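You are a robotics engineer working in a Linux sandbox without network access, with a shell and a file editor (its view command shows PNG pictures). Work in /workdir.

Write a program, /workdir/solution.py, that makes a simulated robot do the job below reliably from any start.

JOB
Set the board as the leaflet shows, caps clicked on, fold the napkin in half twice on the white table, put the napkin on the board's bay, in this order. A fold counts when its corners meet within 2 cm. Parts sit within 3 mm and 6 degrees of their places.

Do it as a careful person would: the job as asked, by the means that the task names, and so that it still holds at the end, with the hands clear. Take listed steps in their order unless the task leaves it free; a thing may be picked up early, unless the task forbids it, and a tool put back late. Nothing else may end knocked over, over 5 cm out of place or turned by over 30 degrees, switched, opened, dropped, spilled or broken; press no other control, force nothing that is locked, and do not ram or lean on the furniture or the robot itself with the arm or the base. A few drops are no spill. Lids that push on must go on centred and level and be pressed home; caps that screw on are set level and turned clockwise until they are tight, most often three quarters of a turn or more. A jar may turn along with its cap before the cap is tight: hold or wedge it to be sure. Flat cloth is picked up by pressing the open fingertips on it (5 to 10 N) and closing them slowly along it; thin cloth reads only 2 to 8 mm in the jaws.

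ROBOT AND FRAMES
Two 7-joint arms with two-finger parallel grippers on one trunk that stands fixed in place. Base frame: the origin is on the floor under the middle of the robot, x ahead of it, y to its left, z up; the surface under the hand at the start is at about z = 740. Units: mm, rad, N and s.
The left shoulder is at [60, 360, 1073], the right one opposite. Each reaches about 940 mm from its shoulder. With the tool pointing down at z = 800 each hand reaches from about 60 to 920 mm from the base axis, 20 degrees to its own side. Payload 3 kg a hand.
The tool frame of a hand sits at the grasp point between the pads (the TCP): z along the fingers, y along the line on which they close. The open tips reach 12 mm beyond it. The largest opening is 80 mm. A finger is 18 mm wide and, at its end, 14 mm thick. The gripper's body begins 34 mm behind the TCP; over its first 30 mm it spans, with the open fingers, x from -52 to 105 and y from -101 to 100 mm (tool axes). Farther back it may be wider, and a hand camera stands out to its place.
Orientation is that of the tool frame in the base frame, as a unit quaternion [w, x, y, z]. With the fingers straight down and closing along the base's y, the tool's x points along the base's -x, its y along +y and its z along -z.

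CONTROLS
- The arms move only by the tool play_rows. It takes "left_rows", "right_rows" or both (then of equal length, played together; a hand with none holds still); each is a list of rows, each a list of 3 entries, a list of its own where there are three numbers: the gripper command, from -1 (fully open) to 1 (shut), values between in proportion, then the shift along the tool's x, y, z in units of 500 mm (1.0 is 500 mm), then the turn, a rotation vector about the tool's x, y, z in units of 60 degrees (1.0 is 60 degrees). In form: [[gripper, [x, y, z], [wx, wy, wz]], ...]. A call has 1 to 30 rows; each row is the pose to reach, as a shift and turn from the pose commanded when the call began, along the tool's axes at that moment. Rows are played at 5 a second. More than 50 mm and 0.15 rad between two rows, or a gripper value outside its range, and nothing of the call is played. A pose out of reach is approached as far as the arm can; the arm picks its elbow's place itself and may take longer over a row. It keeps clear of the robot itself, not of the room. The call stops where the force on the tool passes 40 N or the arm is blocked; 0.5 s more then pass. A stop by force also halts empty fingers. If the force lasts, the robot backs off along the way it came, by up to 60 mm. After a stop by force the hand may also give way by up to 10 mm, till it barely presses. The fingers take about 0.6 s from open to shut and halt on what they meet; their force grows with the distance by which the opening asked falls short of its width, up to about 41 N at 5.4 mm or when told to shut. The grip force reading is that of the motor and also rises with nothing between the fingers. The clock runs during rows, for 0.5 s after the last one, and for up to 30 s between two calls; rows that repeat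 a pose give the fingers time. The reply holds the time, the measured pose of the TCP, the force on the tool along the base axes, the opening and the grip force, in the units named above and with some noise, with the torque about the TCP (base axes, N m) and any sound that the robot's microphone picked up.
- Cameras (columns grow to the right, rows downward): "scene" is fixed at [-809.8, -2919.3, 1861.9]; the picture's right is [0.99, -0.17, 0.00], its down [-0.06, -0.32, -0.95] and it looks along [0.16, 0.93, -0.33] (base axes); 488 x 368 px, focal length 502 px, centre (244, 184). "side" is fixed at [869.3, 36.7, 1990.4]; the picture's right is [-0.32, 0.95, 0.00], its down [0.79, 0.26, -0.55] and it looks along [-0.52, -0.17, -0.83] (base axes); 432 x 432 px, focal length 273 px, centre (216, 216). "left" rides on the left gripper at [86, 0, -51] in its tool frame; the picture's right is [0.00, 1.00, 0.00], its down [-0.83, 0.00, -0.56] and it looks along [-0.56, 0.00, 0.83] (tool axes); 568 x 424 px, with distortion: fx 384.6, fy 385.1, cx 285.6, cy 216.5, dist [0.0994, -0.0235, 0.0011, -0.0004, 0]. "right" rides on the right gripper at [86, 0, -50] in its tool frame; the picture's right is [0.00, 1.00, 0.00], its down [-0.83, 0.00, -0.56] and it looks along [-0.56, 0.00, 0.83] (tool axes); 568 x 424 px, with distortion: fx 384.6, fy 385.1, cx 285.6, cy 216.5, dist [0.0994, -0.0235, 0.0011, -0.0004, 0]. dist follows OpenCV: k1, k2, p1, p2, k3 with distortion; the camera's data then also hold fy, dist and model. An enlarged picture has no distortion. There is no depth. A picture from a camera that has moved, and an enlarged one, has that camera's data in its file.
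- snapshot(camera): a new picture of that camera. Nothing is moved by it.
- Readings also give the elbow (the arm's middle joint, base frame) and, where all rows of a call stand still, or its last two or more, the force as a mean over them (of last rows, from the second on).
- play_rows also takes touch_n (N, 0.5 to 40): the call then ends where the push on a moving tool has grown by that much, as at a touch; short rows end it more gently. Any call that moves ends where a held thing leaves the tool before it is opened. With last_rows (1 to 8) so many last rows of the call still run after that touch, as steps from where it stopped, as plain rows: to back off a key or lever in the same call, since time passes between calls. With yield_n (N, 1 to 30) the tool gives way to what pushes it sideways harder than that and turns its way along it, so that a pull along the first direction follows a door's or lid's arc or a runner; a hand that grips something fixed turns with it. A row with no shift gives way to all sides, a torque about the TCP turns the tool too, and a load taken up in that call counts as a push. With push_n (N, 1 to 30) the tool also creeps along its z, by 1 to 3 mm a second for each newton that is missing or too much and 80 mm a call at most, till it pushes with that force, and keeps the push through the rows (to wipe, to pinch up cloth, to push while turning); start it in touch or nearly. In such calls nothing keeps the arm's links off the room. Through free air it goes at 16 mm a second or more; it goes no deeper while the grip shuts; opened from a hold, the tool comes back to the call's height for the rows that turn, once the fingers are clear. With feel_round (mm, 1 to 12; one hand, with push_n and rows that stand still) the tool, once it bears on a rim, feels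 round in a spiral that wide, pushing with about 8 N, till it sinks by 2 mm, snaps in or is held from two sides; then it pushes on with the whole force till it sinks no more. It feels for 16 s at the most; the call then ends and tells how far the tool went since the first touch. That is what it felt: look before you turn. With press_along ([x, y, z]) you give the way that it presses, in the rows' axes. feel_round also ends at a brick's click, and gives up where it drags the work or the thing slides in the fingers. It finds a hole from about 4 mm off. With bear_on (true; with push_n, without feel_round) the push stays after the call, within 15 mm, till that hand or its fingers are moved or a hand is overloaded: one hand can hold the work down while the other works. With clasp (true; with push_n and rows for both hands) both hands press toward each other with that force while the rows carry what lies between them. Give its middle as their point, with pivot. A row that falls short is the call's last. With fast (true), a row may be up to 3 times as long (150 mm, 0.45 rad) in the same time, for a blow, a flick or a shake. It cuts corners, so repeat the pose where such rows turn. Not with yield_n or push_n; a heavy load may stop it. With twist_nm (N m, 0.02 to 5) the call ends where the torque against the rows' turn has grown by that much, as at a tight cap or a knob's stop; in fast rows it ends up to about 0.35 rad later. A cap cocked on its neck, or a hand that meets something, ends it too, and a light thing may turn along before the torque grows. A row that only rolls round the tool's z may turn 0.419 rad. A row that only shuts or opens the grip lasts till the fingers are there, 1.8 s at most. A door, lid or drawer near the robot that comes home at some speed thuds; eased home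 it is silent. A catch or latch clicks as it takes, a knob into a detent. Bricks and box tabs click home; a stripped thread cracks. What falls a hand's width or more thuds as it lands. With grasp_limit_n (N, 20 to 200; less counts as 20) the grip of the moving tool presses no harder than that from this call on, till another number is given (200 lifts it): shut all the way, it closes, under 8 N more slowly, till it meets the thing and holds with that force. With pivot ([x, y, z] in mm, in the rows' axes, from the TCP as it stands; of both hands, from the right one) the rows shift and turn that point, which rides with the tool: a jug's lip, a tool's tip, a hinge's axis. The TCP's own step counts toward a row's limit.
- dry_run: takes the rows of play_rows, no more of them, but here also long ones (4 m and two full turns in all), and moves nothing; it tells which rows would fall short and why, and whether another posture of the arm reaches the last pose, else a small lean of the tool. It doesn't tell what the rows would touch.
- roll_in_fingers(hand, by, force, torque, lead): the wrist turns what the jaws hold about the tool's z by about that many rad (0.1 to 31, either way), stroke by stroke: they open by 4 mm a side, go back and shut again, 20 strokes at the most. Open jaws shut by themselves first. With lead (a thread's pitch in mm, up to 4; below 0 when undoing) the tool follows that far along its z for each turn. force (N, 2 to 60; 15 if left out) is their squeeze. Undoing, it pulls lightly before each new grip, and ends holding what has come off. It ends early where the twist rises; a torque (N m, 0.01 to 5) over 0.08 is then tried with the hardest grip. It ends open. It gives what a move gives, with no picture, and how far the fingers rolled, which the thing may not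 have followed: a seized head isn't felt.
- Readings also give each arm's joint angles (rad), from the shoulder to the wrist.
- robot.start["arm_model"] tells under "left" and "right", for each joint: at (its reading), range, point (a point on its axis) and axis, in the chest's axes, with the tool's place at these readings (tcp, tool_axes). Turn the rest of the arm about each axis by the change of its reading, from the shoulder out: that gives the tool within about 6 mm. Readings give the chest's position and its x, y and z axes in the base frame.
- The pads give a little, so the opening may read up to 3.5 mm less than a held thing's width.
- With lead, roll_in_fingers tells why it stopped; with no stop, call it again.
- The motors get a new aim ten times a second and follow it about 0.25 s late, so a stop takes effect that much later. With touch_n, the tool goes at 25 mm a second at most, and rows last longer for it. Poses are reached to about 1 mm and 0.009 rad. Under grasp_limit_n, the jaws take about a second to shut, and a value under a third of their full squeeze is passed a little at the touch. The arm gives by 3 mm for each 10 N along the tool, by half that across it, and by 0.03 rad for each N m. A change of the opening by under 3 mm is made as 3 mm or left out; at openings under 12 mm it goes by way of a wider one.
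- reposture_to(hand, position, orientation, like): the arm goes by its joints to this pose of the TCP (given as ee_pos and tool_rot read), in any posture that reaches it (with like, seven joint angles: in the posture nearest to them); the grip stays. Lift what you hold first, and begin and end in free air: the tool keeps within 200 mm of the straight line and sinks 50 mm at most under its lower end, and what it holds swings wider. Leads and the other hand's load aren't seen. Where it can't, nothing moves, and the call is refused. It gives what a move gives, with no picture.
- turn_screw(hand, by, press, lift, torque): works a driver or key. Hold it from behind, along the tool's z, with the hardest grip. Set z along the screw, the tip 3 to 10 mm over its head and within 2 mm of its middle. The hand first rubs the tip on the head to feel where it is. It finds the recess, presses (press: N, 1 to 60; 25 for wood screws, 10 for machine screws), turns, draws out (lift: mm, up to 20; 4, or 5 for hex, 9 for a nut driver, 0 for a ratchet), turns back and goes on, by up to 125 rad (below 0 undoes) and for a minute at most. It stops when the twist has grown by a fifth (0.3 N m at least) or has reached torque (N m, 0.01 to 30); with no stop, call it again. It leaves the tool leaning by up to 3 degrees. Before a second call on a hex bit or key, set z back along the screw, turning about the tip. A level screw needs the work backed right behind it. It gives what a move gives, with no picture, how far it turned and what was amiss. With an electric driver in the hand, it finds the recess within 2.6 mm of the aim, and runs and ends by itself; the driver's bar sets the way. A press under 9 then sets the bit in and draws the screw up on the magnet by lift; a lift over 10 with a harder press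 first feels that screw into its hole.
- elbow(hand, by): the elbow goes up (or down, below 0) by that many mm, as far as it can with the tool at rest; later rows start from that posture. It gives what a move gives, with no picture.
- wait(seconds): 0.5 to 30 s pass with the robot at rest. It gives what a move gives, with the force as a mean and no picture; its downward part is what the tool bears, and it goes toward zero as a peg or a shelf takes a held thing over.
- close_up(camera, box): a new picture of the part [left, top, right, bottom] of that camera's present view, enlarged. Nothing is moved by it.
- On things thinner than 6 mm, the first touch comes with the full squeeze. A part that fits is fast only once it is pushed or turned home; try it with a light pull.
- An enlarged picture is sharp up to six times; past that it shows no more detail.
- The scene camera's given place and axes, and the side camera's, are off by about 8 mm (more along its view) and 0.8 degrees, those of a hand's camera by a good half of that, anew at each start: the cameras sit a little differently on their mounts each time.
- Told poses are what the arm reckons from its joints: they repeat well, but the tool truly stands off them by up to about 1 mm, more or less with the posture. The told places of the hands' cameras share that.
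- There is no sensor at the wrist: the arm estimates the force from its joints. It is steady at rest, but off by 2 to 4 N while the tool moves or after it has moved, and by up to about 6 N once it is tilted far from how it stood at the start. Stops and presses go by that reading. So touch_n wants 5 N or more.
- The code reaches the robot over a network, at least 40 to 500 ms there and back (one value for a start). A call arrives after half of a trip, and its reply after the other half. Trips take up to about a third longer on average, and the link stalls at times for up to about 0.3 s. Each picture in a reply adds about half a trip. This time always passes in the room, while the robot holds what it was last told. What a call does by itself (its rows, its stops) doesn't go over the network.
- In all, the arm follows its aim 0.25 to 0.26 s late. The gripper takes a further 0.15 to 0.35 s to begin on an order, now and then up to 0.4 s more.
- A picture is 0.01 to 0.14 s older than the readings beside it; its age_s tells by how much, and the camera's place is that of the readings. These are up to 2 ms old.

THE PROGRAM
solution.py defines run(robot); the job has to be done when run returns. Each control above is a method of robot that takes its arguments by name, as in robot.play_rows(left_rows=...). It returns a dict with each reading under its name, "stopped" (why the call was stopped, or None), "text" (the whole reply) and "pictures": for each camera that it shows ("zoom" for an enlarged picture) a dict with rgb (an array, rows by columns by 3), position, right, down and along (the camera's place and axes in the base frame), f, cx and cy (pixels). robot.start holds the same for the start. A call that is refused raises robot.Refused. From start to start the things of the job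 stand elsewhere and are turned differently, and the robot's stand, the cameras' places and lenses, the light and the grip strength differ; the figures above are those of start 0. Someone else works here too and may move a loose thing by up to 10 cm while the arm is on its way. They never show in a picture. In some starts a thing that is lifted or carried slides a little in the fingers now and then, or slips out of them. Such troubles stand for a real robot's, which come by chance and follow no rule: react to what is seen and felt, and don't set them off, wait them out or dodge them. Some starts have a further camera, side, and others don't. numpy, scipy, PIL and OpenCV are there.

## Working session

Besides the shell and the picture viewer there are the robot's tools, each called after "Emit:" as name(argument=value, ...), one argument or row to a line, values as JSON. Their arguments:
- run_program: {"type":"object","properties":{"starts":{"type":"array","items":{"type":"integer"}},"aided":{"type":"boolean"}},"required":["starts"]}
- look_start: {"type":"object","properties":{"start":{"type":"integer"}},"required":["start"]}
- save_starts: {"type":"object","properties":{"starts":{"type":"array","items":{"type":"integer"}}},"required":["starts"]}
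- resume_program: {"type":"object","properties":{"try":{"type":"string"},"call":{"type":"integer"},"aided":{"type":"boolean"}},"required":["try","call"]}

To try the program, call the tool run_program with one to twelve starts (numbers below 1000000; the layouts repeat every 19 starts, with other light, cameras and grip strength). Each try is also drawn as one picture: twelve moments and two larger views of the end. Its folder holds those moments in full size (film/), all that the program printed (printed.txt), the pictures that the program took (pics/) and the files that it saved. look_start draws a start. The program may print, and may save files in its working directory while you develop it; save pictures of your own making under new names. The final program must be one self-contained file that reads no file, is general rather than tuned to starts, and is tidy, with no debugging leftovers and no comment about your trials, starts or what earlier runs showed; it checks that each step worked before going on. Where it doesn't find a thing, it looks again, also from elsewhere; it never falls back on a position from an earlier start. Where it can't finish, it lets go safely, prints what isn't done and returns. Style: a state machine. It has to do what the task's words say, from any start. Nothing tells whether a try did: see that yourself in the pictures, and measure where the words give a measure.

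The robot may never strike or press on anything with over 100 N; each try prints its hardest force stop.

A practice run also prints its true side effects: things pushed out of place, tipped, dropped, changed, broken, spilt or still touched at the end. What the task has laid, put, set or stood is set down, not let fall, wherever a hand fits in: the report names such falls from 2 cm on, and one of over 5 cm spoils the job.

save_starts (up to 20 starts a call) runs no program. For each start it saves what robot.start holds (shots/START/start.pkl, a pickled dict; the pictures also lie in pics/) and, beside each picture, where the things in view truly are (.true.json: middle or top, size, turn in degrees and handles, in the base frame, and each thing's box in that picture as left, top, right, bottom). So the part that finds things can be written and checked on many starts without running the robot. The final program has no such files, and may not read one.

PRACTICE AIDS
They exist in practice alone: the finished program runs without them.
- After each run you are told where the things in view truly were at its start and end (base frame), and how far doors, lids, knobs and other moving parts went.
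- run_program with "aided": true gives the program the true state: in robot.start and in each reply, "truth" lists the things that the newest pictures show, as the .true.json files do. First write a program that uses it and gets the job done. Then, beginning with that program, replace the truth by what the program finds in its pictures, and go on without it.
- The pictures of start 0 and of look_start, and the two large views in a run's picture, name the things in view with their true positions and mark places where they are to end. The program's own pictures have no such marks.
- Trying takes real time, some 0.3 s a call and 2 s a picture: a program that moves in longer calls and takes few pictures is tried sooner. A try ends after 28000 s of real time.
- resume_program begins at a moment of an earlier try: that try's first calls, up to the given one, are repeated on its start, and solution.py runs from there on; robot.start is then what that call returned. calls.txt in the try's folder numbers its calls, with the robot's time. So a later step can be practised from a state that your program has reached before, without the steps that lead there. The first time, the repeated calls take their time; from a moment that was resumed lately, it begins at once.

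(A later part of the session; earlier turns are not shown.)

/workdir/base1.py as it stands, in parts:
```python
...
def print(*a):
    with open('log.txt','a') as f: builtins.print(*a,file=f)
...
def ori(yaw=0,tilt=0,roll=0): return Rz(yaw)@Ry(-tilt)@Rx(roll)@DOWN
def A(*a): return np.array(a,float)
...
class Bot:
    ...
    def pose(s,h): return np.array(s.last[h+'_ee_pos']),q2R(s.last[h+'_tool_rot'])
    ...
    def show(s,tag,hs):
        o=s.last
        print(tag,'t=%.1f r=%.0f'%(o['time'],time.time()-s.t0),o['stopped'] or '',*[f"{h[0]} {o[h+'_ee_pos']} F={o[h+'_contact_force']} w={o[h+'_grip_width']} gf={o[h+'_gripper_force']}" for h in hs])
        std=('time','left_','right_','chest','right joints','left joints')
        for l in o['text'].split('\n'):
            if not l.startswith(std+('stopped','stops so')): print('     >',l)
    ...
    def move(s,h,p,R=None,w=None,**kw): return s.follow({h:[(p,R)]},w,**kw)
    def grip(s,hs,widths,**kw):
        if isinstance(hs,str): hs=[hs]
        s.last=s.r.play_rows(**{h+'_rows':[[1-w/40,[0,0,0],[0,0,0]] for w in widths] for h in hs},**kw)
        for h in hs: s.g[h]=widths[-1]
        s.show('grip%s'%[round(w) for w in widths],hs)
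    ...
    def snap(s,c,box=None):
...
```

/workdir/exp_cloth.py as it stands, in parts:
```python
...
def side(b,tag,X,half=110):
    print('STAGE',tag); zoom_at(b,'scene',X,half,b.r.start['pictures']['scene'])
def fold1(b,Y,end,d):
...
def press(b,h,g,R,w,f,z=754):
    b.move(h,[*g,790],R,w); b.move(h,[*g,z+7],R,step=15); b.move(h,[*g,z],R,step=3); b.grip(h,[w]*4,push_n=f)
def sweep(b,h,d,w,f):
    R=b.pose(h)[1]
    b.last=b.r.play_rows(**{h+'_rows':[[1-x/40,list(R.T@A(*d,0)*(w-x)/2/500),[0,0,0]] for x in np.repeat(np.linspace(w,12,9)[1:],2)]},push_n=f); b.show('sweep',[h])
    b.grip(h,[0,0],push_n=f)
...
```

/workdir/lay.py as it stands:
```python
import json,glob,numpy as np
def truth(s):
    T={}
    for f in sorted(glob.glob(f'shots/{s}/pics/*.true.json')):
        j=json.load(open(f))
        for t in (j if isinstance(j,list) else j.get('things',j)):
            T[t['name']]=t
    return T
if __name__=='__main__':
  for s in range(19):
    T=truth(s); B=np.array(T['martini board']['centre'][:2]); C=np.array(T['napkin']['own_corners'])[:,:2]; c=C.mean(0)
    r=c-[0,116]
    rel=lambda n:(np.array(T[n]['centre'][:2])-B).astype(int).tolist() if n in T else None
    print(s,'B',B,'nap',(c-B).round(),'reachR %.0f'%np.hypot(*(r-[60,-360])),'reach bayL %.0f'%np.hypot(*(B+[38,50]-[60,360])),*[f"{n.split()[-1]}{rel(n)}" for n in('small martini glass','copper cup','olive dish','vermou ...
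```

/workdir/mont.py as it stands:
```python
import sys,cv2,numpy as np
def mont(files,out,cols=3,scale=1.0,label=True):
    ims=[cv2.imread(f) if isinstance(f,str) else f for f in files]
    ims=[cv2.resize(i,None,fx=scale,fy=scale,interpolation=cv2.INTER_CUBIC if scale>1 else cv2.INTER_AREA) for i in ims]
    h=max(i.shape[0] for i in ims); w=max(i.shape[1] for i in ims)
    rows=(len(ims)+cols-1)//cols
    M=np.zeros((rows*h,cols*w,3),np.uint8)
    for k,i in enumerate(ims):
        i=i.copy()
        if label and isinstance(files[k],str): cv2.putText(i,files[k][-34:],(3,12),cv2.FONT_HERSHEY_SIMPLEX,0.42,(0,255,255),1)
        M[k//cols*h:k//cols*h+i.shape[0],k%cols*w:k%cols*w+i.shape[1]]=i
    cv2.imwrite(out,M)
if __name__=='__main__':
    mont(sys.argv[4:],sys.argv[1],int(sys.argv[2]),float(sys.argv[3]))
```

View /workdir/v/a.png

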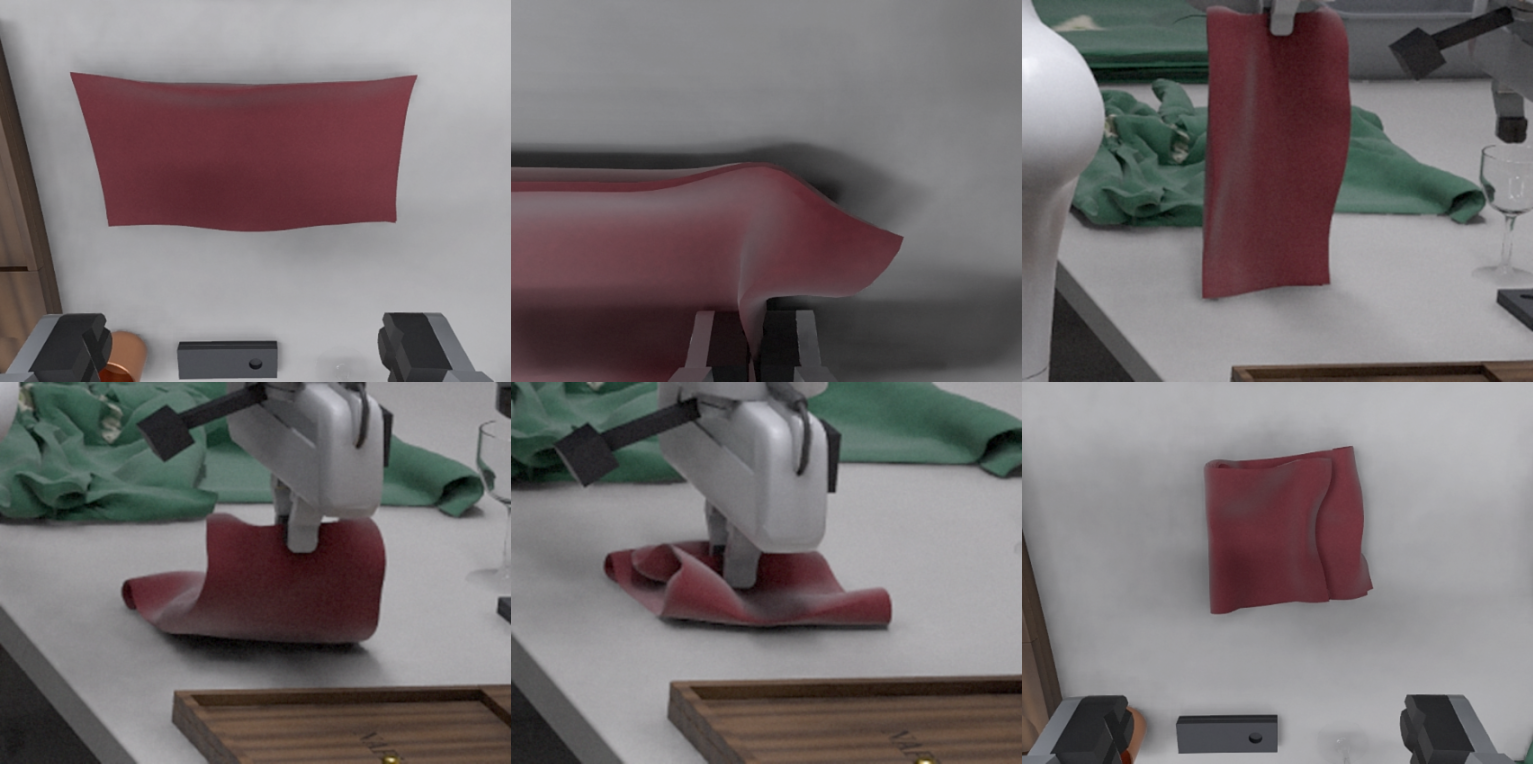

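```bash
cd /workdir
cat > exp2.py <<'E'
def red_extent(o,z,axis):
    p=list(o['pictures'].values())[0]; im=p['rgb'].astype(float)
    m=(im[...,0]>1.6*im[...,1])&(im[...,0]>1.4*im[...,2])&(im[...,0]>25)&(im[...,2]>0.85*im[...,1])
    n,lab,st,_=cv2.connectedComponentsWithStats(cv2.morphologyEx(m.astype(np.uint8),cv2.MORPH_OPEN,np.ones((3,3))))
    v,u=np.nonzero(lab==1+np.argmax(st[1:,4]))
    K=np.array([[p['f'],0,p['cx']],[0,p['fy'],p['cy']],[0,0,1]])
    xy=cv2.undistortPoints(np.stack([u,v],1).astype(float)[:,None],K,np.array(p['dist']))[:,0]
    d=xy[:,:1]*p['right']+xy[:,1:]*p['down']+p['along']
    return (p['position']+d*((z-p['position'][2])/d[:,2:]))[:,:2]
def zlay2(b,P):
    B,C=fold1(b,0,A(-115,290),-1); h='left'
    o=np.argsort(C[:,1]); u=C[o[:2]].mean(0)-C[o[2:]].mean(0); u/=np.linalg.norm(u); ex=A(-u[1],u[0]); yaw=np.degrees(np.arctan2(ex[1],ex[0]))
    E=C[o[:2]].mean(0)-ex*60; R=ori(yaw); w=P['w']; g=E+u*(P['out']-w/2)
    press(b,h,g,R,w,P['f'],753); sweep(b,h,-u,w,P['f'])
    p=b.pose(h)[0]; L=260-w+P['out']; top=752+L+P.get('clear',18)
    b.move(h,[*(p[:2]-u*110),top],R,step=14); x=B[0]-60; y0=B[1]+170; R=ori(0)
    b.move(h,[x,y0,top],R,step=14)
    b.move(h,[x,y0+P.get('run',175),838],R,step=10); side(b,'half',[x,y0+60,800],130); y1=b.C()[o[2:],1].mean()
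    ye=y1+P['off']
    b.move(h,[x,ye,P['z']],R,step=10); side(b,'laid',[x,y0+60,780])
    R=b.pose(h)[1]
    b.last=b.r.play_rows(left_rows=[[1-v/40,list(R.T@A(0,-P.get('comb',0)*v/2,0)/500),[0,0,0]] for v in P['open']]); b.g[h]=P['open'][-1]; b.show('open',[h])
    b.move(h,b.pose(h)[0]+A(0,0,90),R,step=20); print('STAGE fold2')
    b.move(h,[x+10,y1+65,940],ori(0,-15),80); X=red_extent(b.snap(h),750,1); C=b.C()
    m=abs(X[:,0]-x)<20; front=X[m,1].max(); print('front',front.round(),'len',(front-C[:,1].mean()).round())
    w=P.get('wt',50); xm=(X[:,0].max()+X[:,0].min())/2
    press(b,h,A(xm,front-P['ins']+w/2),ori(0),w,8,756); sweep(b,h,A(0,-1),w,8)
    p=b.pose(h)[0]; b.move(h,[p[0],p[1]-40,905],ori(0),step=14)
    b.move(h,[B[0]-65,B[1]-75,905],ori(0),step=20); side(b,'hang',[B[0]-65,B[1]-75,830])
    b.move(h,[B[0]-65,B[1]-75,885],ori(0),step=20)
    b.move(h,[B[0]-65,B[1]+45,776],ori(0),step=10); b.grip(h,[25,45,45]); b.move(h,b.pose(h)[0]+A(0,0,90),step=20)
    b.move(h,[B[0]-55,B[1],940],ori(0,-15),80); print('STAGE bay',B); b.snap(h)
E
cat > par.py <<'E'
Z=dict(fn=zlay2,w=54,out=5,f=8,off=34,z=766,open=[20,40,60,60],ins=33)
PARAMS={114:Z,119:{**Z,'z':773,'open':[25,45,45],'ins':40},120:{**Z,'z':761,'open':[15,30,30],'ins':26},
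133:{**Z,'comb':1,'open':[12,20,28,36,44,44]},138:{**Z,'w':46,'off':30},139:{**Z,'w':38,'off':24,'ins':40},152:{**Z,'w':46,'off':30,'z':773,'ins':26}}
E
cat base1.py exp_cloth.py exp2.py par.py > solution.py; python3 -c "import ast;ast.parse(open('solution.py').read())"; python3 lay.py | cut -c1-260
```

```text
0 B [ 515. -160.] nap [-40. 268.] reachR 543 reach bayL 681 glass[160, 382] cup[137, 157] dish[-64, -151] atomiser[-131, -170] carafe[262, -179] stopper[250, 339] cap[206, -30] holder[145, 264] leaflet[412, 24]
1 B [ 565. -110.] nap [-40. 268.] reachR 614 reach bayL 686 glass[144, 388] cup[197, 162] dish[3, -149] atomiser[216, -145] carafe[209, -81] stopper[207, 349] cap[39, 153] holder[145, 264] leafletNone
2 B [ 565. -210.] nap [-61. 322.] reachR 569 reach bayL 752 glass[220, 344] cup[213, 184] dish[142, -204] atomiser[61, -177] carafe[210, -103] stopper[197, 11] cap[67, 139] holderNone leafletNone
3 B [665. -60.] nap [-40. 268.] reachR 723 reach bayL 742 glass[190, 465] cup[170, 163] dish[-33, -153] atomiser[-124, -168] carafe[182, -154] stopper[51, 267] cap[201, -71] holder[145, 264] leafletNone
4 B [ 615. -110.] nap [-40. 268.] reachR 653 reach bayL 727 glass[179, 490] cup[218, 244] dish[62, -222] atomiser[-175, -194] carafe[-121, -146] stopper[54, 241] cap[2, 224] holder[145, 264] leafletNone
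5 B [ 565. -160.] nap [-53. 275.] reachR 577 reach bayL 718 glass[252, 331] cup[204, 159] dish[-18, -173] atomiser[-127, -195] carafe[212, 61] stopper[162, 449] cap[217, 322] holder[152, 284] leafletNone
6 B [ 565. -210.] nap [-48. 308.] reachR 572 reach bayL 752 glass[249, 444] cup[166, 164] dish[-92, -177] atomiser[-4, -195] carafe[149, -164] stopper[172, 394] cap[233, 223] holder[145, 264] leafletNone
7 B [ 465. -210.] nap [-62. 278.] reachR 463 reach bayL 683 glass[251, 380] cup[215, 218] dish[-40, -178] atomiser[91, -165] carafe[168, -173] stopperNone capNone holder[138, 298] leaflet[376, 21]
8 B [ 615. -160.] nap [-40. 268.] reachR 623 reach bayL 757 glass[58, 442] cup[152, 164] dish[275, -171] atomiser[15, -165] carafe[-48, -152] stopper[56, 169] cap[229, 357] holder[145, 264] leafletNone
9 B [ 615. -110.] nap [-40. 268.] reachR 653 reach bayL 727 glass[168, 378] cup[208, 168] dish[167, -158] atomiser[-166, -140] carafe[80, -153] stopper[229, 280] cap[46, 301] holder[145, 264] leafletNone
10 B [ 615. -160.] nap [-38. 340.] reachR 669 reach bayL 757 glass[162, 425] cup[157, 157] dish[-56, -216] atomiser[164, -154] carafe[88, -183] stopper[205, 215] cap[15, 136] holder[145, 264] leafletNone
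11 B [ 515. -160.] nap [-40. 268.] reachR 543 reach bayL 681 glass[118, 459] cup[159, 159] dish[-8, -175] atomiser[132, -144] carafe[227, -200] stopperNone cap[211, -26] holder[145, 264] leafletNone
12 B [565. -10.] nap [-41. 268.] reachR 683 reach bayL 630 glass[247, 390] cup[74, 465] dish[85, -173] atomiser[-78, -169] carafe[217, -101] stopper[46, 312] cap[56, 199] holder[145, 264] leafletNone
13 B [ 565. -210.] nap [-40. 268.] reachR 554 reach bayL 752 glass[186, 440] cup[216, 113] dish[156, -159] atomiser[-92, -184] carafe[82, -170] stopper[233, 220] cap[32, 229] holder[145, 264] leafletNone
14 B [ 565. -110.] nap [-40. 268.] reachR 614 reach bayL 686 glass[237, 389] cup[111, 510] dish[25, -166] atomiser[-52, -189] carafe[166, -163] stopper[178, 164] cap[43, 221] holder[145, 264] leaflet[325, 29]
15 B [ 615. -160.] nap [-40. 268.] reachR 623 reach bayL 757 glass[190, 373] cup[67, 439] dish[16, -155] atomiser[-169, -154] carafe[174, -169] stopper[142, 165] cap[92, 246] holder[145, 264] leafletNone
16 B [ 465. -160.] nap [-40. 268.] reachR 506 reach bayL 646 glass[231, 359] cup[122, 153] dish[19, -161] atomiser[-157, -196] carafe[153, -173] stopperNone capNone holder[145, 264] leaflet[303, 28]
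17 B [ 515. -210.] nap [-58. 278.] reachR 505 reach bayL 717 glass[243, 300] cup[131, 504] dish[-156, -158] atomiser[193, -208] carafe[-82, -152] stopper[126, 381] cap[127, 428] holder[145, 264] leaflet[389, 16]
18 B [615. -60.] nap [-47. 326.] reachR 720 reach bayL 699 glass[143, 432] cup[135, 169] dish[-91, -198] atomiser[215, -165] carafe[69, -151] stopper[52, 131] cap[222, 321] holderNone leafletNone
```

Emit:
run_program(
  starts=[114,119,120,133,138,139,152],
  aided=true,
)

```text
start 114: the program ran to its end; ended at 103 s after 44 calls; force stops 0; side effects: none; picture: runs/017_start114/film.png
truly, at the start (base frame, mm): small martini glass middle [675.0, 221.0, 796.0], turned 63.0 degrees; copper cup middle [652.0, -4.0, 761.0], turned 176.0 degrees; olive dish middle [451.0, -311.0, 753.0], turned 173.0 degrees; vermouth atomiser middle [384.0, -331.0, 778.0], turned -99.0 degrees; small carafe middle [777.0, -339.0, 784.0], turned -33.0 degrees; carafe stopper middle [765.0, 179.0, 752.0], turned 30.0 degrees; atomiser cap middle [721.0, -190.0, 752.0], turned -12.0 degrees; napkin middle [478.0, 105.0, 740.0], its own corners [[345.0, 241.0, 741.0], [341.0, -19.0, 742.0], [604.0, -26.0, 741.0], [608.0, 234.0, 741.0]], 100% lying open; white table top [675.0, 410.0, 740.0], turned 90.0 degrees; board's bay top [450.0, -160.0, 753.0], turned -90.0 degrees; martini board middle [515.0, -160.0, 751.0], turned -90.0 degrees; lemon bitters bottle middle [525.0, -495.0, 792.0], turned 12.0 degrees; plum bitters bottle middle [607.0, -495.0, 792.0], turned 12.0 degrees; small holder middle [660.0, 104.0, 746.0], turned -90.0 degrees; orange bitters bottle middle [690.0, -495.0, 792.0], turned 0.0 degrees
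truly, at the end (base frame, mm): small martini glass middle [675.0, 221.0, 796.0], turned 63.0 degrees; copper cup middle [652.0, -4.0, 761.0], turned 176.0 degrees; olive dish middle [451.0, -311.0, 753.0], turned 173.0 degrees; vermouth atomiser middle [384.0, -331.0, 778.0], turned -99.0 degrees; small carafe middle [777.0, -339.0, 784.0], turned -33.0 degrees; carafe stopper middle [765.0, 179.0, 752.0], turned 30.0 degrees; atomiser cap middle [721.0, -190.0, 752.0], turned -12.0 degrees; napkin middle [452.0, -123.0, 767.0], its own corners [[496.0, -85.0, 754.0], [501.0, -156.0, 754.0], [508.0, -156.0, 754.0], [514.0, -122.0, 755.0]], 21% lying open; white table top [675.0, 410.0, 740.0], turned 90.0 degrees; board's bay top [450.0, -160.0, 753.0], turned -90.0 degrees; martini board middle [515.0, -160.0, 751.0], turned -90.0 degrees; lemon bitters bottle middle [525.0, -495.0, 792.0], turned 12.0 degrees; small holder middle [660.0, 104.0, 746.0], turned -90.0 degrees; plum bitters bottle middle [607.0, -495.0, 792.0], turned 12.0 degrees; orange bitters bottle middle [690.0, -495.0, 792.0], turned 0.0 degrees

start 119: the program ran to its end; ended at 94 s after 44 calls; force stops 0; side effects: none; picture: runs/017_start119/film.png
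truly, at the start (base frame, mm): small martini glass middle [817.0, 171.0, 796.0], turned 115.0 degrees; copper cup middle [769.0, -1.0, 761.0], turned -139.0 degrees; olive dish middle [547.0, -333.0, 753.0], turned -118.0 degrees; vermouth atomiser middle [438.0, -355.0, 778.0], turned -178.0 degrees; small carafe middle [777.0, -99.0, 784.0], turned 155.0 degrees; carafe stopper middle [727.0, 289.0, 752.0], turned 71.0 degrees; atomiser cap middle [782.0, 162.0, 752.0], turned 30.0 degrees; napkin middle [517.0, 113.0, 740.0], its own corners [[362.0, 224.0, 741.0], [402.0, -32.0, 742.0], [662.0, 5.0, 741.0], [622.0, 262.0, 741.0]], 100% lying open; white table top [725.0, 410.0, 740.0], turned 90.0 degrees; board's bay top [500.0, -160.0, 753.0], turned -90.0 degrees; martini board middle [565.0, -160.0, 751.0], turned -90.0 degrees; small holder middle [717.0, 124.0, 746.0], turned -83.0 degrees; lemon bitters bottle middle [575.0, -495.0, 792.0], turned 12.0 degrees; plum bitters bottle middle [657.0, -495.0, 792.0], turned 12.0 degrees; orange bitters bottle middle [740.0, -495.0, 792.0], turned 0.0 degrees
truly, at the end (base frame, mm): small martini glass middle [817.0, 171.0, 796.0], turned 115.0 degrees; copper cup middle [769.0, -1.0, 761.0], turned -139.0 degrees; olive dish middle [547.0, -333.0, 753.0], turned -118.0 degrees; vermouth atomiser middle [438.0, -355.0, 778.0], turned -178.0 degrees; small carafe middle [777.0, -99.0, 784.0], turned 155.0 degrees; atomiser cap middle [782.0, 162.0, 752.0], turned 30.0 degrees; napkin middle [505.0, -115.0, 768.0], its own corners [[528.0, -85.0, 754.0], [531.0, -124.0, 756.0], [545.0, -125.0, 755.0], [576.0, -115.0, 754.0]], 21% lying open; white table top [725.0, 410.0, 740.0], turned 90.0 degrees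; board's bay top [500.0, -160.0, 753.0], turned -90.0 degrees; martini board middle [565.0, -160.0, 751.0], turned -90.0 degrees; lemon bitters bottle middle [575.0, -495.0, 792.0], turned 12.0 degrees; small holder middle [717.0, 124.0, 746.0], turned -83.0 degrees; plum bitters bottle middle [657.0, -495.0, 792.0], turned 12.0 degrees; orange bitters bottle middle [740.0, -495.0, 792.0], turned 0.0 degrees; purple dasher middle [514.0, -620.0, 772.0], turned 90.0 degrees; leaflet middle [937.0, -104.0, 873.0], turned -94.0 degrees

start 120: the program ran to its end; ended at 101 s after 44 calls; force stops 0; side effects: none; picture: runs/017_start120/film.png
truly, at the start (base frame, mm): small martini glass middle [814.0, 234.0, 796.0], turned 113.0 degrees; copper cup middle [731.0, -46.0, 761.0], turned 79.0 degrees; olive dish middle [473.0, -387.0, 753.0], turned 62.0 degrees; vermouth atomiser middle [561.0, -405.0, 778.0], turned 94.0 degrees; small carafe middle [714.0, -374.0, 784.0], turned -126.0 degrees; carafe stopper middle [737.0, 184.0, 752.0], turned 158.0 degrees; atomiser cap middle [798.0, 13.0, 752.0], turned -44.0 degrees; napkin middle [521.0, 96.0, 740.0], its own corners [[396.0, 239.0, 741.0], [377.0, -20.0, 742.0], [639.0, -42.0, 741.0], [658.0, 217.0, 741.0]], 100% lying open; white table top [725.0, 360.0, 740.0], turned 90.0 degrees; board's bay top [500.0, -210.0, 753.0], turned -90.0 degrees; martini board middle [565.0, -210.0, 751.0], turned -90.0 degrees; small holder middle [710.0, 54.0, 746.0], turned -90.0 degrees; lemon bitters bottle middle [575.0, -545.0, 792.0], turned 12.0 degrees; plum bitters bottle middle [657.0, -545.0, 792.0], turned 12.0 degrees; orange bitters bottle middle [740.0, -545.0, 792.0], turned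 0.0 degrees
truly, at the end (base frame, mm): small martini glass middle [814.0, 234.0, 796.0], turned 113.0 degrees; copper cup middle [731.0, -46.0, 761.0], turned 79.0 degrees; olive dish middle [473.0, -387.0, 753.0], turned 62.0 degrees; vermouth atomiser middle [561.0, -405.0, 778.0], turned 94.0 degrees; small carafe middle [714.0, -374.0, 784.0], turned -126.0 degrees; carafe stopper middle [737.0, 184.0, 752.0], turned 158.0 degrees; napkin middle [497.0, -172.0, 765.0], its own corners [[565.0, -176.0, 754.0], [551.0, -164.0, 755.0], [558.0, -178.0, 754.0], [543.0, -166.0, 753.0]], 18% lying open; white table top [725.0, 360.0, 740.0], turned 90.0 degrees; board's bay top [500.0, -210.0, 753.0], turned -90.0 degrees; martini board middle [565.0, -210.0, 751.0], turned -90.0 degrees; lemon bitters bottle middle [575.0, -545.0, 792.0], turned 12.0 degrees; small holder middle [710.0, 54.0, 746.0], turned -90.0 degrees; plum bitters bottle middle [657.0, -545.0, 792.0], turned 12.0 degrees; orange bitters bottle middle [740.0, -545.0, 792.0], turned 0.0 degrees; leaflet middle [946.0, -193.0, 873.0], turned -94.0 degrees

start 133: the program ran to its end; ended at 92 s after 44 calls; force stops 0; side effects: none; picture: runs/017_start133/film.png
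truly, at the start (base frame, mm): small martini glass middle [675.0, 222.0, 796.0], turned 63.0 degrees; copper cup middle [652.0, -3.0, 761.0], turned 176.0 degrees; olive dish middle [451.0, -311.0, 753.0], turned 174.0 degrees; vermouth atomiser middle [384.0, -330.0, 778.0], turned -99.0 degrees; small carafe middle [777.0, -339.0, 784.0], turned -33.0 degrees; carafe stopper middle [765.0, 179.0, 752.0], turned 30.0 degrees; atomiser cap middle [721.0, -190.0, 752.0], turned -12.0 degrees; napkin middle [478.0, 105.0, 740.0], its own corners [[345.0, 241.0, 741.0], [341.0, -19.0, 742.0], [604.0, -26.0, 741.0], [608.0, 234.0, 741.0]], 100% lying open; white table top [675.0, 410.0, 740.0], turned 90.0 degrees; board's bay top [450.0, -160.0, 753.0], turned -90.0 degrees; plum bitters bottle middle [607.0, -495.0, 792.0], turned 12.0 degrees; lemon bitters bottle middle [525.0, -495.0, 792.0], turned 12.0 degrees; orange bitters bottle middle [690.0, -495.0, 792.0], turned 0.0 degrees; small holder middle [660.0, 104.0, 746.0], turned -90.0 degrees; martini board middle [515.0, -160.0, 751.0], turned -90.0 degrees; bitters caddy middle [615.0, -680.0, 764.0], turned -90.0 degrees
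truly, at the end (base frame, mm): small martini glass middle [675.0, 222.0, 796.0], turned 63.0 degrees; copper cup middle [652.0, -3.0, 761.0], turned 176.0 degrees; olive dish middle [451.0, -311.0, 753.0], turned 174.0 degrees; vermouth atomiser middle [384.0, -330.0, 778.0], turned -99.0 degrees; small carafe middle [777.0, -339.0, 784.0], turned -33.0 degrees; carafe stopper middle [765.0, 179.0, 752.0], turned 30.0 degrees; atomiser cap middle [721.0, -190.0, 752.0], turned -12.0 degrees; napkin middle [421.0, -126.0, 768.0], its own corners [[404.0, -105.0, 754.0], [415.0, -170.0, 756.0], [509.0, -197.0, 754.0], [454.0, -96.0, 754.0]], 31% lying open; white table top [675.0, 410.0, 740.0], turned 90.0 degrees; board's bay top [450.0, -160.0, 753.0], turned -90.0 degrees; martini board middle [515.0, -160.0, 751.0], turned -90.0 degrees; lemon bitters bottle middle [525.0, -495.0, 792.0], turned 12.0 degrees; small holder middle [660.0, 104.0, 746.0], turned -90.0 degrees; plum bitters bottle middle [607.0, -495.0, 792.0], turned 12.0 degrees; orange bitters bottle middle [690.0, -495.0, 792.0], turned 0.0 degrees

start 138: the program ran to its end; ended at 107 s after 44 calls; force stops 0; side effects: none; picture: runs/017_start138/film.png
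truly, at the start (base frame, mm): small martini glass middle [817.0, 171.0, 796.0], turned 115.0 degrees; copper cup middle [769.0, -1.0, 761.0], turned -139.0 degrees; olive dish middle [547.0, -333.0, 753.0], turned -118.0 degrees; vermouth atomiser middle [438.0, -355.0, 778.0], turned -178.0 degrees; small carafe middle [777.0, -99.0, 784.0], turned 155.0 degrees; carafe stopper middle [727.0, 289.0, 752.0], turned 71.0 degrees; napkin middle [517.0, 113.0, 740.0], its own corners [[362.0, 224.0, 741.0], [402.0, -32.0, 742.0], [662.0, 5.0, 741.0], [622.0, 262.0, 741.0]], 100% lying open; white table top [725.0, 410.0, 740.0], turned 90.0 degrees; board's bay top [500.0, -160.0, 753.0], turned -90.0 degrees; martini board middle [565.0, -160.0, 751.0], turned -90.0 degrees; lemon bitters bottle middle [575.0, -495.0, 792.0], turned 12.0 degrees; plum bitters bottle middle [657.0, -495.0, 792.0], turned 12.0 degrees; orange bitters bottle middle [740.0, -495.0, 792.0], turned 0.0 degrees; green t-shirt middle [554.0, 601.0, 753.0], its own corners (two of the hem, then the upper outer ends) [[749.0, 376.0, 742.0], [749.0, 796.0, 741.0], [429.0, 855.0, 752.0], [444.0, 368.0, 776.0]], the middle of its top edge [417.0, 611.0, 743.0], 45% lying open; leaflet middle [937.0, -104.0, 873.0], turned -94.0 degrees
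truly, at the end (base frame, mm): small martini glass middle [817.0, 171.0, 796.0], turned 115.0 degrees; copper cup middle [769.0, -1.0, 761.0], turned -139.0 degrees; olive dish middle [547.0, -333.0, 753.0], turned -118.0 degrees; vermouth atomiser middle [438.0, -355.0, 778.0], turned -178.0 degrees; small carafe middle [777.0, -99.0, 784.0], turned 155.0 degrees; napkin middle [486.0, -105.0, 767.0], its own corners [[477.0, -48.0, 741.0], [492.0, -129.0, 754.0], [552.0, -117.0, 758.0], [497.0, -25.0, 755.0]], 29% lying open; white table top [725.0, 410.0, 740.0], turned 90.0 degrees; board's bay top [500.0, -160.0, 753.0], turned -90.0 degrees; martini board middle [565.0, -160.0, 751.0], turned -90.0 degrees; lemon bitters bottle middle [575.0, -495.0, 792.0], turned 12.0 degrees; small holder middle [717.0, 124.0, 746.0], turned -83.0 degrees; plum bitters bottle middle [657.0, -495.0, 792.0], turned 12.0 degrees; orange bitters bottle middle [740.0, -495.0, 792.0], turned 0.0 degrees; leaflet middle [937.0, -104.0, 873.0], turned -94.0 degrees

start 139: the program ran to its end; ended at 103 s after 44 calls; force stops 0; side effects: none; picture: runs/017_start139/film.png
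truly, at the start (base frame, mm): small martini glass middle [814.0, 234.0, 796.0], turned 113.0 degrees; copper cup middle [731.0, -46.0, 761.0], turned 79.0 degrees; olive dish middle [473.0, -387.0, 753.0], turned 62.0 degrees; vermouth atomiser middle [561.0, -405.0, 778.0], turned 94.0 degrees; small carafe middle [714.0, -374.0, 784.0], turned -126.0 degrees; carafe stopper middle [737.0, 184.0, 752.0], turned 158.0 degrees; atomiser cap middle [798.0, 13.0, 752.0], turned -44.0 degrees; napkin middle [521.0, 96.0, 740.0], its own corners [[396.0, 239.0, 741.0], [377.0, -20.0, 742.0], [639.0, -42.0, 741.0], [658.0, 217.0, 741.0]], 100% lying open; white table top [725.0, 360.0, 740.0], turned 90.0 degrees; board's bay top [500.0, -210.0, 753.0], turned -90.0 degrees; small holder middle [710.0, 54.0, 746.0], turned -90.0 degrees; martini board middle [565.0, -210.0, 751.0], turned -90.0 degrees; lemon bitters bottle middle [575.0, -545.0, 792.0], turned 12.0 degrees; blue dust cap middle [462.0, -570.0, 757.0], turned 90.0 degrees; orange dasher middle [514.0, -570.0, 772.0], turned 90.0 degrees; plum bitters bottle middle [657.0, -545.0, 792.0], turned 12.0 degrees
truly, at the end (base frame, mm): copper cup middle [731.0, -46.0, 761.0], turned 79.0 degrees; olive dish middle [473.0, -387.0, 753.0], turned 62.0 degrees; vermouth atomiser middle [561.0, -405.0, 778.0], turned 94.0 degrees; small carafe middle [714.0, -374.0, 784.0], turned -126.0 degrees; napkin middle [478.0, -153.0, 765.0], its own corners [[469.0, -44.0, 741.0], [473.0, -237.0, 754.0], [563.0, -191.0, 754.0], [528.0, -198.0, 759.0]], 30% lying open; white table top [725.0, 360.0, 740.0], turned 90.0 degrees; board's bay top [500.0, -210.0, 753.0], turned -90.0 degrees; martini board middle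 [565.0, -210.0, 751.0], turned -90.0 degrees; lemon bitters bottle middle [575.0, -545.0, 792.0], turned 12.0 degrees; small holder middle [710.0, 54.0, 746.0], turned -90.0 degrees; plum bitters bottle middle [657.0, -545.0, 792.0], turned 12.0 degrees; orange bitters bottle middle [740.0, -545.0, 792.0], turned 0.0 degrees; leaflet middle [946.0, -193.0, 873.0], turned -94.0 degrees

start 152: the program ran to its end; ended at 99 s after 44 calls; force stops 0; side effects: none; picture: runs/017_start152/film.png
truly, at the start (base frame, mm): small martini glass middle [675.0, 221.0, 796.0], turned 63.0 degrees; copper cup middle [652.0, -4.0, 761.0], turned 176.0 degrees; olive dish middle [451.0, -311.0, 753.0], turned 173.0 degrees; vermouth atomiser middle [384.0, -331.0, 778.0], turned -99.0 degrees; small carafe middle [777.0, -339.0, 784.0], turned -33.0 degrees; carafe stopper middle [765.0, 179.0, 752.0], turned 30.0 degrees; atomiser cap middle [721.0, -190.0, 752.0], turned -12.0 degrees; napkin middle [478.0, 105.0, 740.0], its own corners [[345.0, 241.0, 741.0], [341.0, -19.0, 742.0], [604.0, -26.0, 741.0], [608.0, 234.0, 741.0]], 100% lying open; white table top [675.0, 410.0, 740.0], turned 90.0 degrees; board's bay top [450.0, -160.0, 753.0], turned -90.0 degrees; small holder middle [660.0, 104.0, 746.0], turned -90.0 degrees; lemon bitters bottle middle [525.0, -495.0, 792.0], turned 12.0 degrees; plum bitters bottle middle [607.0, -495.0, 792.0], turned 12.0 degrees; orange dasher middle [464.0, -520.0, 772.0], turned 90.0 degrees; martini board middle [515.0, -160.0, 751.0], turned -90.0 degrees; orange bitters bottle middle [690.0, -495.0, 792.0], turned 0.0 degrees
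truly, at the end (base frame, mm): small martini glass middle [675.0, 221.0, 796.0], turned 63.0 degrees; copper cup middle [652.0, -4.0, 761.0], turned 176.0 degrees; olive dish middle [451.0, -311.0, 753.0], turned 173.0 degrees; vermouth atomiser middle [384.0, -331.0, 778.0], turned -99.0 degrees; small carafe middle [777.0, -339.0, 784.0], turned -33.0 degrees; carafe stopper middle [765.0, 179.0, 752.0], turned 30.0 degrees; atomiser cap middle [721.0, -190.0, 752.0], turned -12.0 degrees; napkin middle [447.0, -87.0, 762.0], its own corners [[423.0, -10.0, 741.0], [524.0, -51.0, 763.0], [499.0, -125.0, 764.0], [538.0, -61.0, 763.0]], 34% lying open; white table top [675.0, 410.0, 740.0], turned 90.0 degrees; board's bay top [450.0, -160.0, 753.0], turned -90.0 degrees; martini board middle [515.0, -160.0, 751.0], turned -90.0 degrees; lemon bitters bottle middle [525.0, -495.0, 792.0], turned 12.0 degrees; small holder middle [660.0, 104.0, 746.0], turned -90.0 degrees; plum bitters bottle middle [607.0, -495.0, 792.0], turned 12.0 degrees; orange bitters bottle middle [690.0, -495.0, 792.0], turned 0.0 degrees
```

```bash
cd /workdir; python3 cl.py 017 0.58
```

```text
== runs/017_start114
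{'w': 54, 'out': 5, 'f': 8, 'off': 34, 'z': 766, 'open': [20, 40, 60, 60], 'ins': 33}
  fold1       [[512,261,741],[509,0,741],[515,2,742],[509,261,742]] 757.0 0.53 spread 261 | 79.9/0.1 79.9/0.1
  half        [[518,16,741],[492,157,825],[506,157,833],[520,24,741]] 852.0 0.3 spread 169 | 3.0/8.8
  laid        [[520,2,741],[495,31,750],[508,34,755],[528,9,741]] 780.0 0.24 spread 41 | 3.0/8.4
  fold2       [[519,-6,741],[497,54,746],[512,52,746],[526,25,741]] 776.0 0.26 spread 64 | 79.7/0.0
   front 146.0 len 115.0
        > left hand out of reach, approached as far as the arm can: row 11 (row 11: the arm would meet the other arm; short by 12.0 mm and 0.0 rad)
  hang        [[496,-85,754],[500,-131,824],[511,-141,834],[516,-121,766]] 921.0 0.14 spread 99 | 2.4/31.4
        > left hand out of reach, approached as far as the arm can: row 1 (row 1: the arm would meet the other arm; short by 19.0 mm and 0.0 rad)
        > left hand out of reach, approached as far as the arm can: row 1 (row 1: the arm would meet the other arm; short by 32.0 mm and 0.087 rad)
  bay [ 515. -160.] [[496,-85,754],[501,-156,754],[508,-156,754],[514,-122,755]] 799.0 0.21 spread 72 | 79.9/0.0
== runs/017_start119
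{'w': 54, 'out': 5, 'f': 8, 'off': 34, 'z': 773, 'open': [25, 45, 45], 'ins': 40}
  fold1       [[567,256,741],[559,-5,741],[565,-4,741],[562,256,741]] 756.0 0.54 spread 261 | 80.0/0.0 80.0/0.0
  half        [[561,26,741],[542,160,820],[536,153,835],[565,38,741]] 848.0 0.29 spread 160 | 2.8/27.0
  laid        [[562,3,741],[546,48,750],[543,38,768],[568,31,741]] 781.0 0.24 spread 49 | 2.8/27.0
  fold2       [[564,2,741],[552,59,743],[554,41,742],[570,35,741]] 773.0 0.27 spread 58 | 79.8/0.2
   front 140.0 len 106.0
        > left hand out of reach, approached as far as the arm can: row 11 (row 11: the arm would meet the other arm; short by 20.0 mm and 0.0 rad)
  hang        [[528,-84,755],[538,-127,824],[546,-128,819],[574,-105,762]] 925.0 0.15 spread 82 | 3.2/27.6
        > left hand out of reach, approached as far as the arm can: row 1 (row 1: the arm would meet the other arm; short by 19.0 mm and 0.0 rad)
        > left hand out of reach, approached as far as the arm can: row 1 (row 1: the arm would meet the other arm; short by 27.0 mm and 0.087 rad)
  bay [ 565. -160.] [[528,-85,754],[531,-124,756],[545,-125,755],[576,-115,754]] 813.0 0.21 spread 57 | 80.0/0.0
== runs/017_start120
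{'w': 54, 'out': 5, 'f': 8, 'off': 34, 'z': 761, 'open': [15, 30, 30], 'ins': 26}
  fold1       [[561,208,741],[559,-53,741],[564,-50,742],[559,207,742]] 757.0 0.53 spread 261 | 79.6/0.0 80.0/0.0
  half        [[564,-45,741],[546,111,823],[556,111,832],[567,-29,741]] 852.0 0.36 spread 181 | 2.8/11.6
  laid        [[565,-49,741],[545,-28,746],[544,-34,755],[567,-30,741]] 775.0 0.26 spread 29 | 2.8/11.6
  fold2       [[565,-48,741],[550,-30,743],[557,-43,742],[567,-29,741]] 767.0 0.26 spread 24 | 80.0/0.1
   front 88.0 len 125.0
        > left hand out of reach, approached as far as the arm can: row 11 (row 11: the arm would meet the other arm; short by 16.0 mm and 0.0 rad)
  hang        [[568,-173,778],[556,-172,796],[559,-173,782],[545,-163,779]] 906.0 0.11 spread 25 | 3.2/29.2
        > left hand out of reach, approached as far as the arm can: row 1 (row 1: the arm would meet the other arm; short by 19.0 mm and 0.0 rad)
        > left hand out of reach, approached as far as the arm can: row 1 (row 1: the arm would meet the other arm; short by 30.0 mm and 0.087 rad)
  bay [ 565. -210.] [[565,-176,754],[551,-164,755],[558,-178,754],[543,-166,753]] 799.0 0.18 spread 24 | 80.0/0.1
== runs/017_start133
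{'w': 54, 'out': 5, 'f': 8, 'off': 34, 'z': 766, 'open': [12, 20, 28, 36, 44, 44], 'ins': 33, 'comb': 1}
  fold1       [[512,260,741],[509,0,741],[515,1,742],[510,259,742]] 757.0 0.53 spread 260 | 80.1/0.0 80.1/0.1
  half        [[478,91,741],[401,57,769],[498,147,826],[505,17,741]] 844.0 0.3 spread 155 | 10.5/24.0
  laid        [[478,91,740],[416,45,765],[494,50,749],[506,15,741]] 774.0 0.26 spread 98 | 10.5/24.0
  fold2       [[478,88,741],[419,38,764],[508,48,742],[507,12,741]] 782.0 0.27 spread 95 | 79.4/0.0
   front 152.0 len 106.0
        > left hand out of reach, approached as far as the arm can: row 11 (row 11: the arm would meet the other arm; short by 11.0 mm and 0.0 rad)
  hang        [[406,-104,754],[416,-174,799],[498,-128,828],[454,-96,754]] 918.0 0.17 spread 120 | 3.1/24.9
        > left hand out of reach, approached as far as the arm can: row 1 (row 1: the arm would meet the other arm; short by 19.0 mm and 0.0 rad)
        > left hand out of reach, approached as far as the arm can: row 1 (row 1: the arm would meet the other arm; short by 31.0 mm and 0.087 rad)
  bay [ 515. -160.] [[404,-105,754],[415,-170,756],[509,-197,754],[454,-96,754]] 802.0 0.31 spread 140 | 80.1/0.0
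== runs/017_start138
{'w': 46, 'out': 5, 'f': 8, 'off': 30, 'z': 766, 'open': [20, 40, 60, 60], 'ins': 33}
  fold1       [[562,262,741],[562,1,741],[566,2,742],[560,261,742]] 757.0 0.53 spread 261 | 79.9/0.0 79.9/0.0
  half        [[523,44,741],[551,79,744],[557,165,830],[560,2,741]] 841.0 0.36 spread 186 | 2.4/2.9
  laid        [[523,40,741],[548,69,753],[536,56,741],[562,-2,741]] 788.0 0.26 spread 73 | 2.4/3.2
  fold2       [[523,40,741],[545,73,752],[537,59,741],[561,-4,741]] 770.0 0.3 spread 79 | 79.9/0.0
   front 149.0 len 107.0
        > left hand out of reach, approached as far as the arm can: row 11 (row 11: the arm would meet the other arm; short by 15.0 mm and 0.0 rad)
  hang        [[485,-45,741],[498,-125,754],[529,-106,804],[498,-35,743]] 903.0 0.22 spread 99 | 1.6/32.6
        > left hand out of reach, approached as far as the arm can: row 1 (row 1: the arm would meet the other arm; short by 20.0 mm and 0.0 rad)
        > left hand out of reach, approached as far as the arm can: row 1 (row 1: the arm would meet the other arm; short by 23.0 mm and 0.07 rad)
  bay [ 565. -160.] [[477,-48,741],[492,-129,754],[552,-117,758],[497,-25,755]] 814.0 0.29 spread 107 | 79.7/0.0
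== runs/017_start139
{'w': 38, 'out': 5, 'f': 8, 'off': 24, 'z': 766, 'open': [20, 40, 60, 60], 'ins': 40}
  fold1       [[562,211,741],[560,-50,741],[566,-50,741],[560,210,742]] 757.0 0.53 spread 261 | 80.0/0.1 80.0/0.0
  half        [[512,2,741],[515,35,743],[541,96,833],[566,-33,741]] 841.0 0.34 spread 160 | 2.3/5.0
  laid        [[512,2,740],[513,34,741],[549,-18,742],[566,-33,741]] 781.0 0.27 spread 85 | 2.3/5.1
  fold2       [[512,3,741],[511,40,741],[562,20,741],[566,-32,741]] 777.0 0.3 spread 91 | 79.8/0.0
   front 102.0 len 95.0
        > left hand out of reach, approached as far as the arm can: row 11 (row 11: the arm would meet the other arm; short by 17.0 mm and 0.0 rad)
  hang        [[482,-69,741],[529,-209,814],[556,-174,829],[540,-185,756]] 914.0 0.19 spread 165 | 2.5/3.1
        > left hand out of reach, approached as far as the arm can: row 1 (row 1: the arm would meet the other arm; short by 20.0 mm and 0.0 rad)
        > left hand out of reach, approached as far as the arm can: row 1 (row 1: the arm would meet the other arm; short by 27.0 mm and 0.087 rad)
  bay [ 565. -210.] [[469,-44,741],[473,-237,754],[563,-191,754],[528,-198,759]] 804.0 0.3 spread 193 | 79.8/0.1
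== runs/017_start152
{'w': 46, 'out': 5, 'f': 8, 'off': 30, 'z': 773, 'open': [20, 40, 60, 60], 'ins': 26}
  fold1       [[511,261,741],[510,0,741],[516,1,741],[509,261,742]] 757.0 0.53 spread 261 | 80.0/0.0 80.0/0.0
  half        [[472,64,741],[500,77,742],[505,157,829],[510,7,741]] 840.0 0.35 spread 174 | 1.8/43.3
  laid        [[472,63,741],[502,72,742],[477,67,744],[513,8,741]] 784.0 0.27 spread 69 | 1.8/43.6
  fold2       [[472,63,741],[502,72,742],[481,74,743],[513,8,741]] 781.0 0.3 spread 73 | 79.8/0.1
   front 158.0 len 104.0
        > left hand out of reach, approached as far as the arm can: row 12 (row 12: the arm would meet the other arm; short by 7.0 mm and 0.0 rad)
  hang        [[424,-13,741],[524,-52,762],[493,-107,831],[536,-62,763]] 903.0 0.27 spread 147 | 1.4/43.1
        > left hand out of reach, approached as far as the arm can: row 1 (row 1: the arm would meet the other arm; short by 18.0 mm and 0.0 rad)
        > left hand out of reach, approached as far as the arm can: row 1 (row 1: the arm would meet the other arm; short by 29.0 mm and 0.087 rad)
  bay [ 515. -160.] [[423,-10,741],[524,-51,763],[499,-125,764],[538,-61,763]] 790.0 0.34 spread 140 | 80.0/0.1
```

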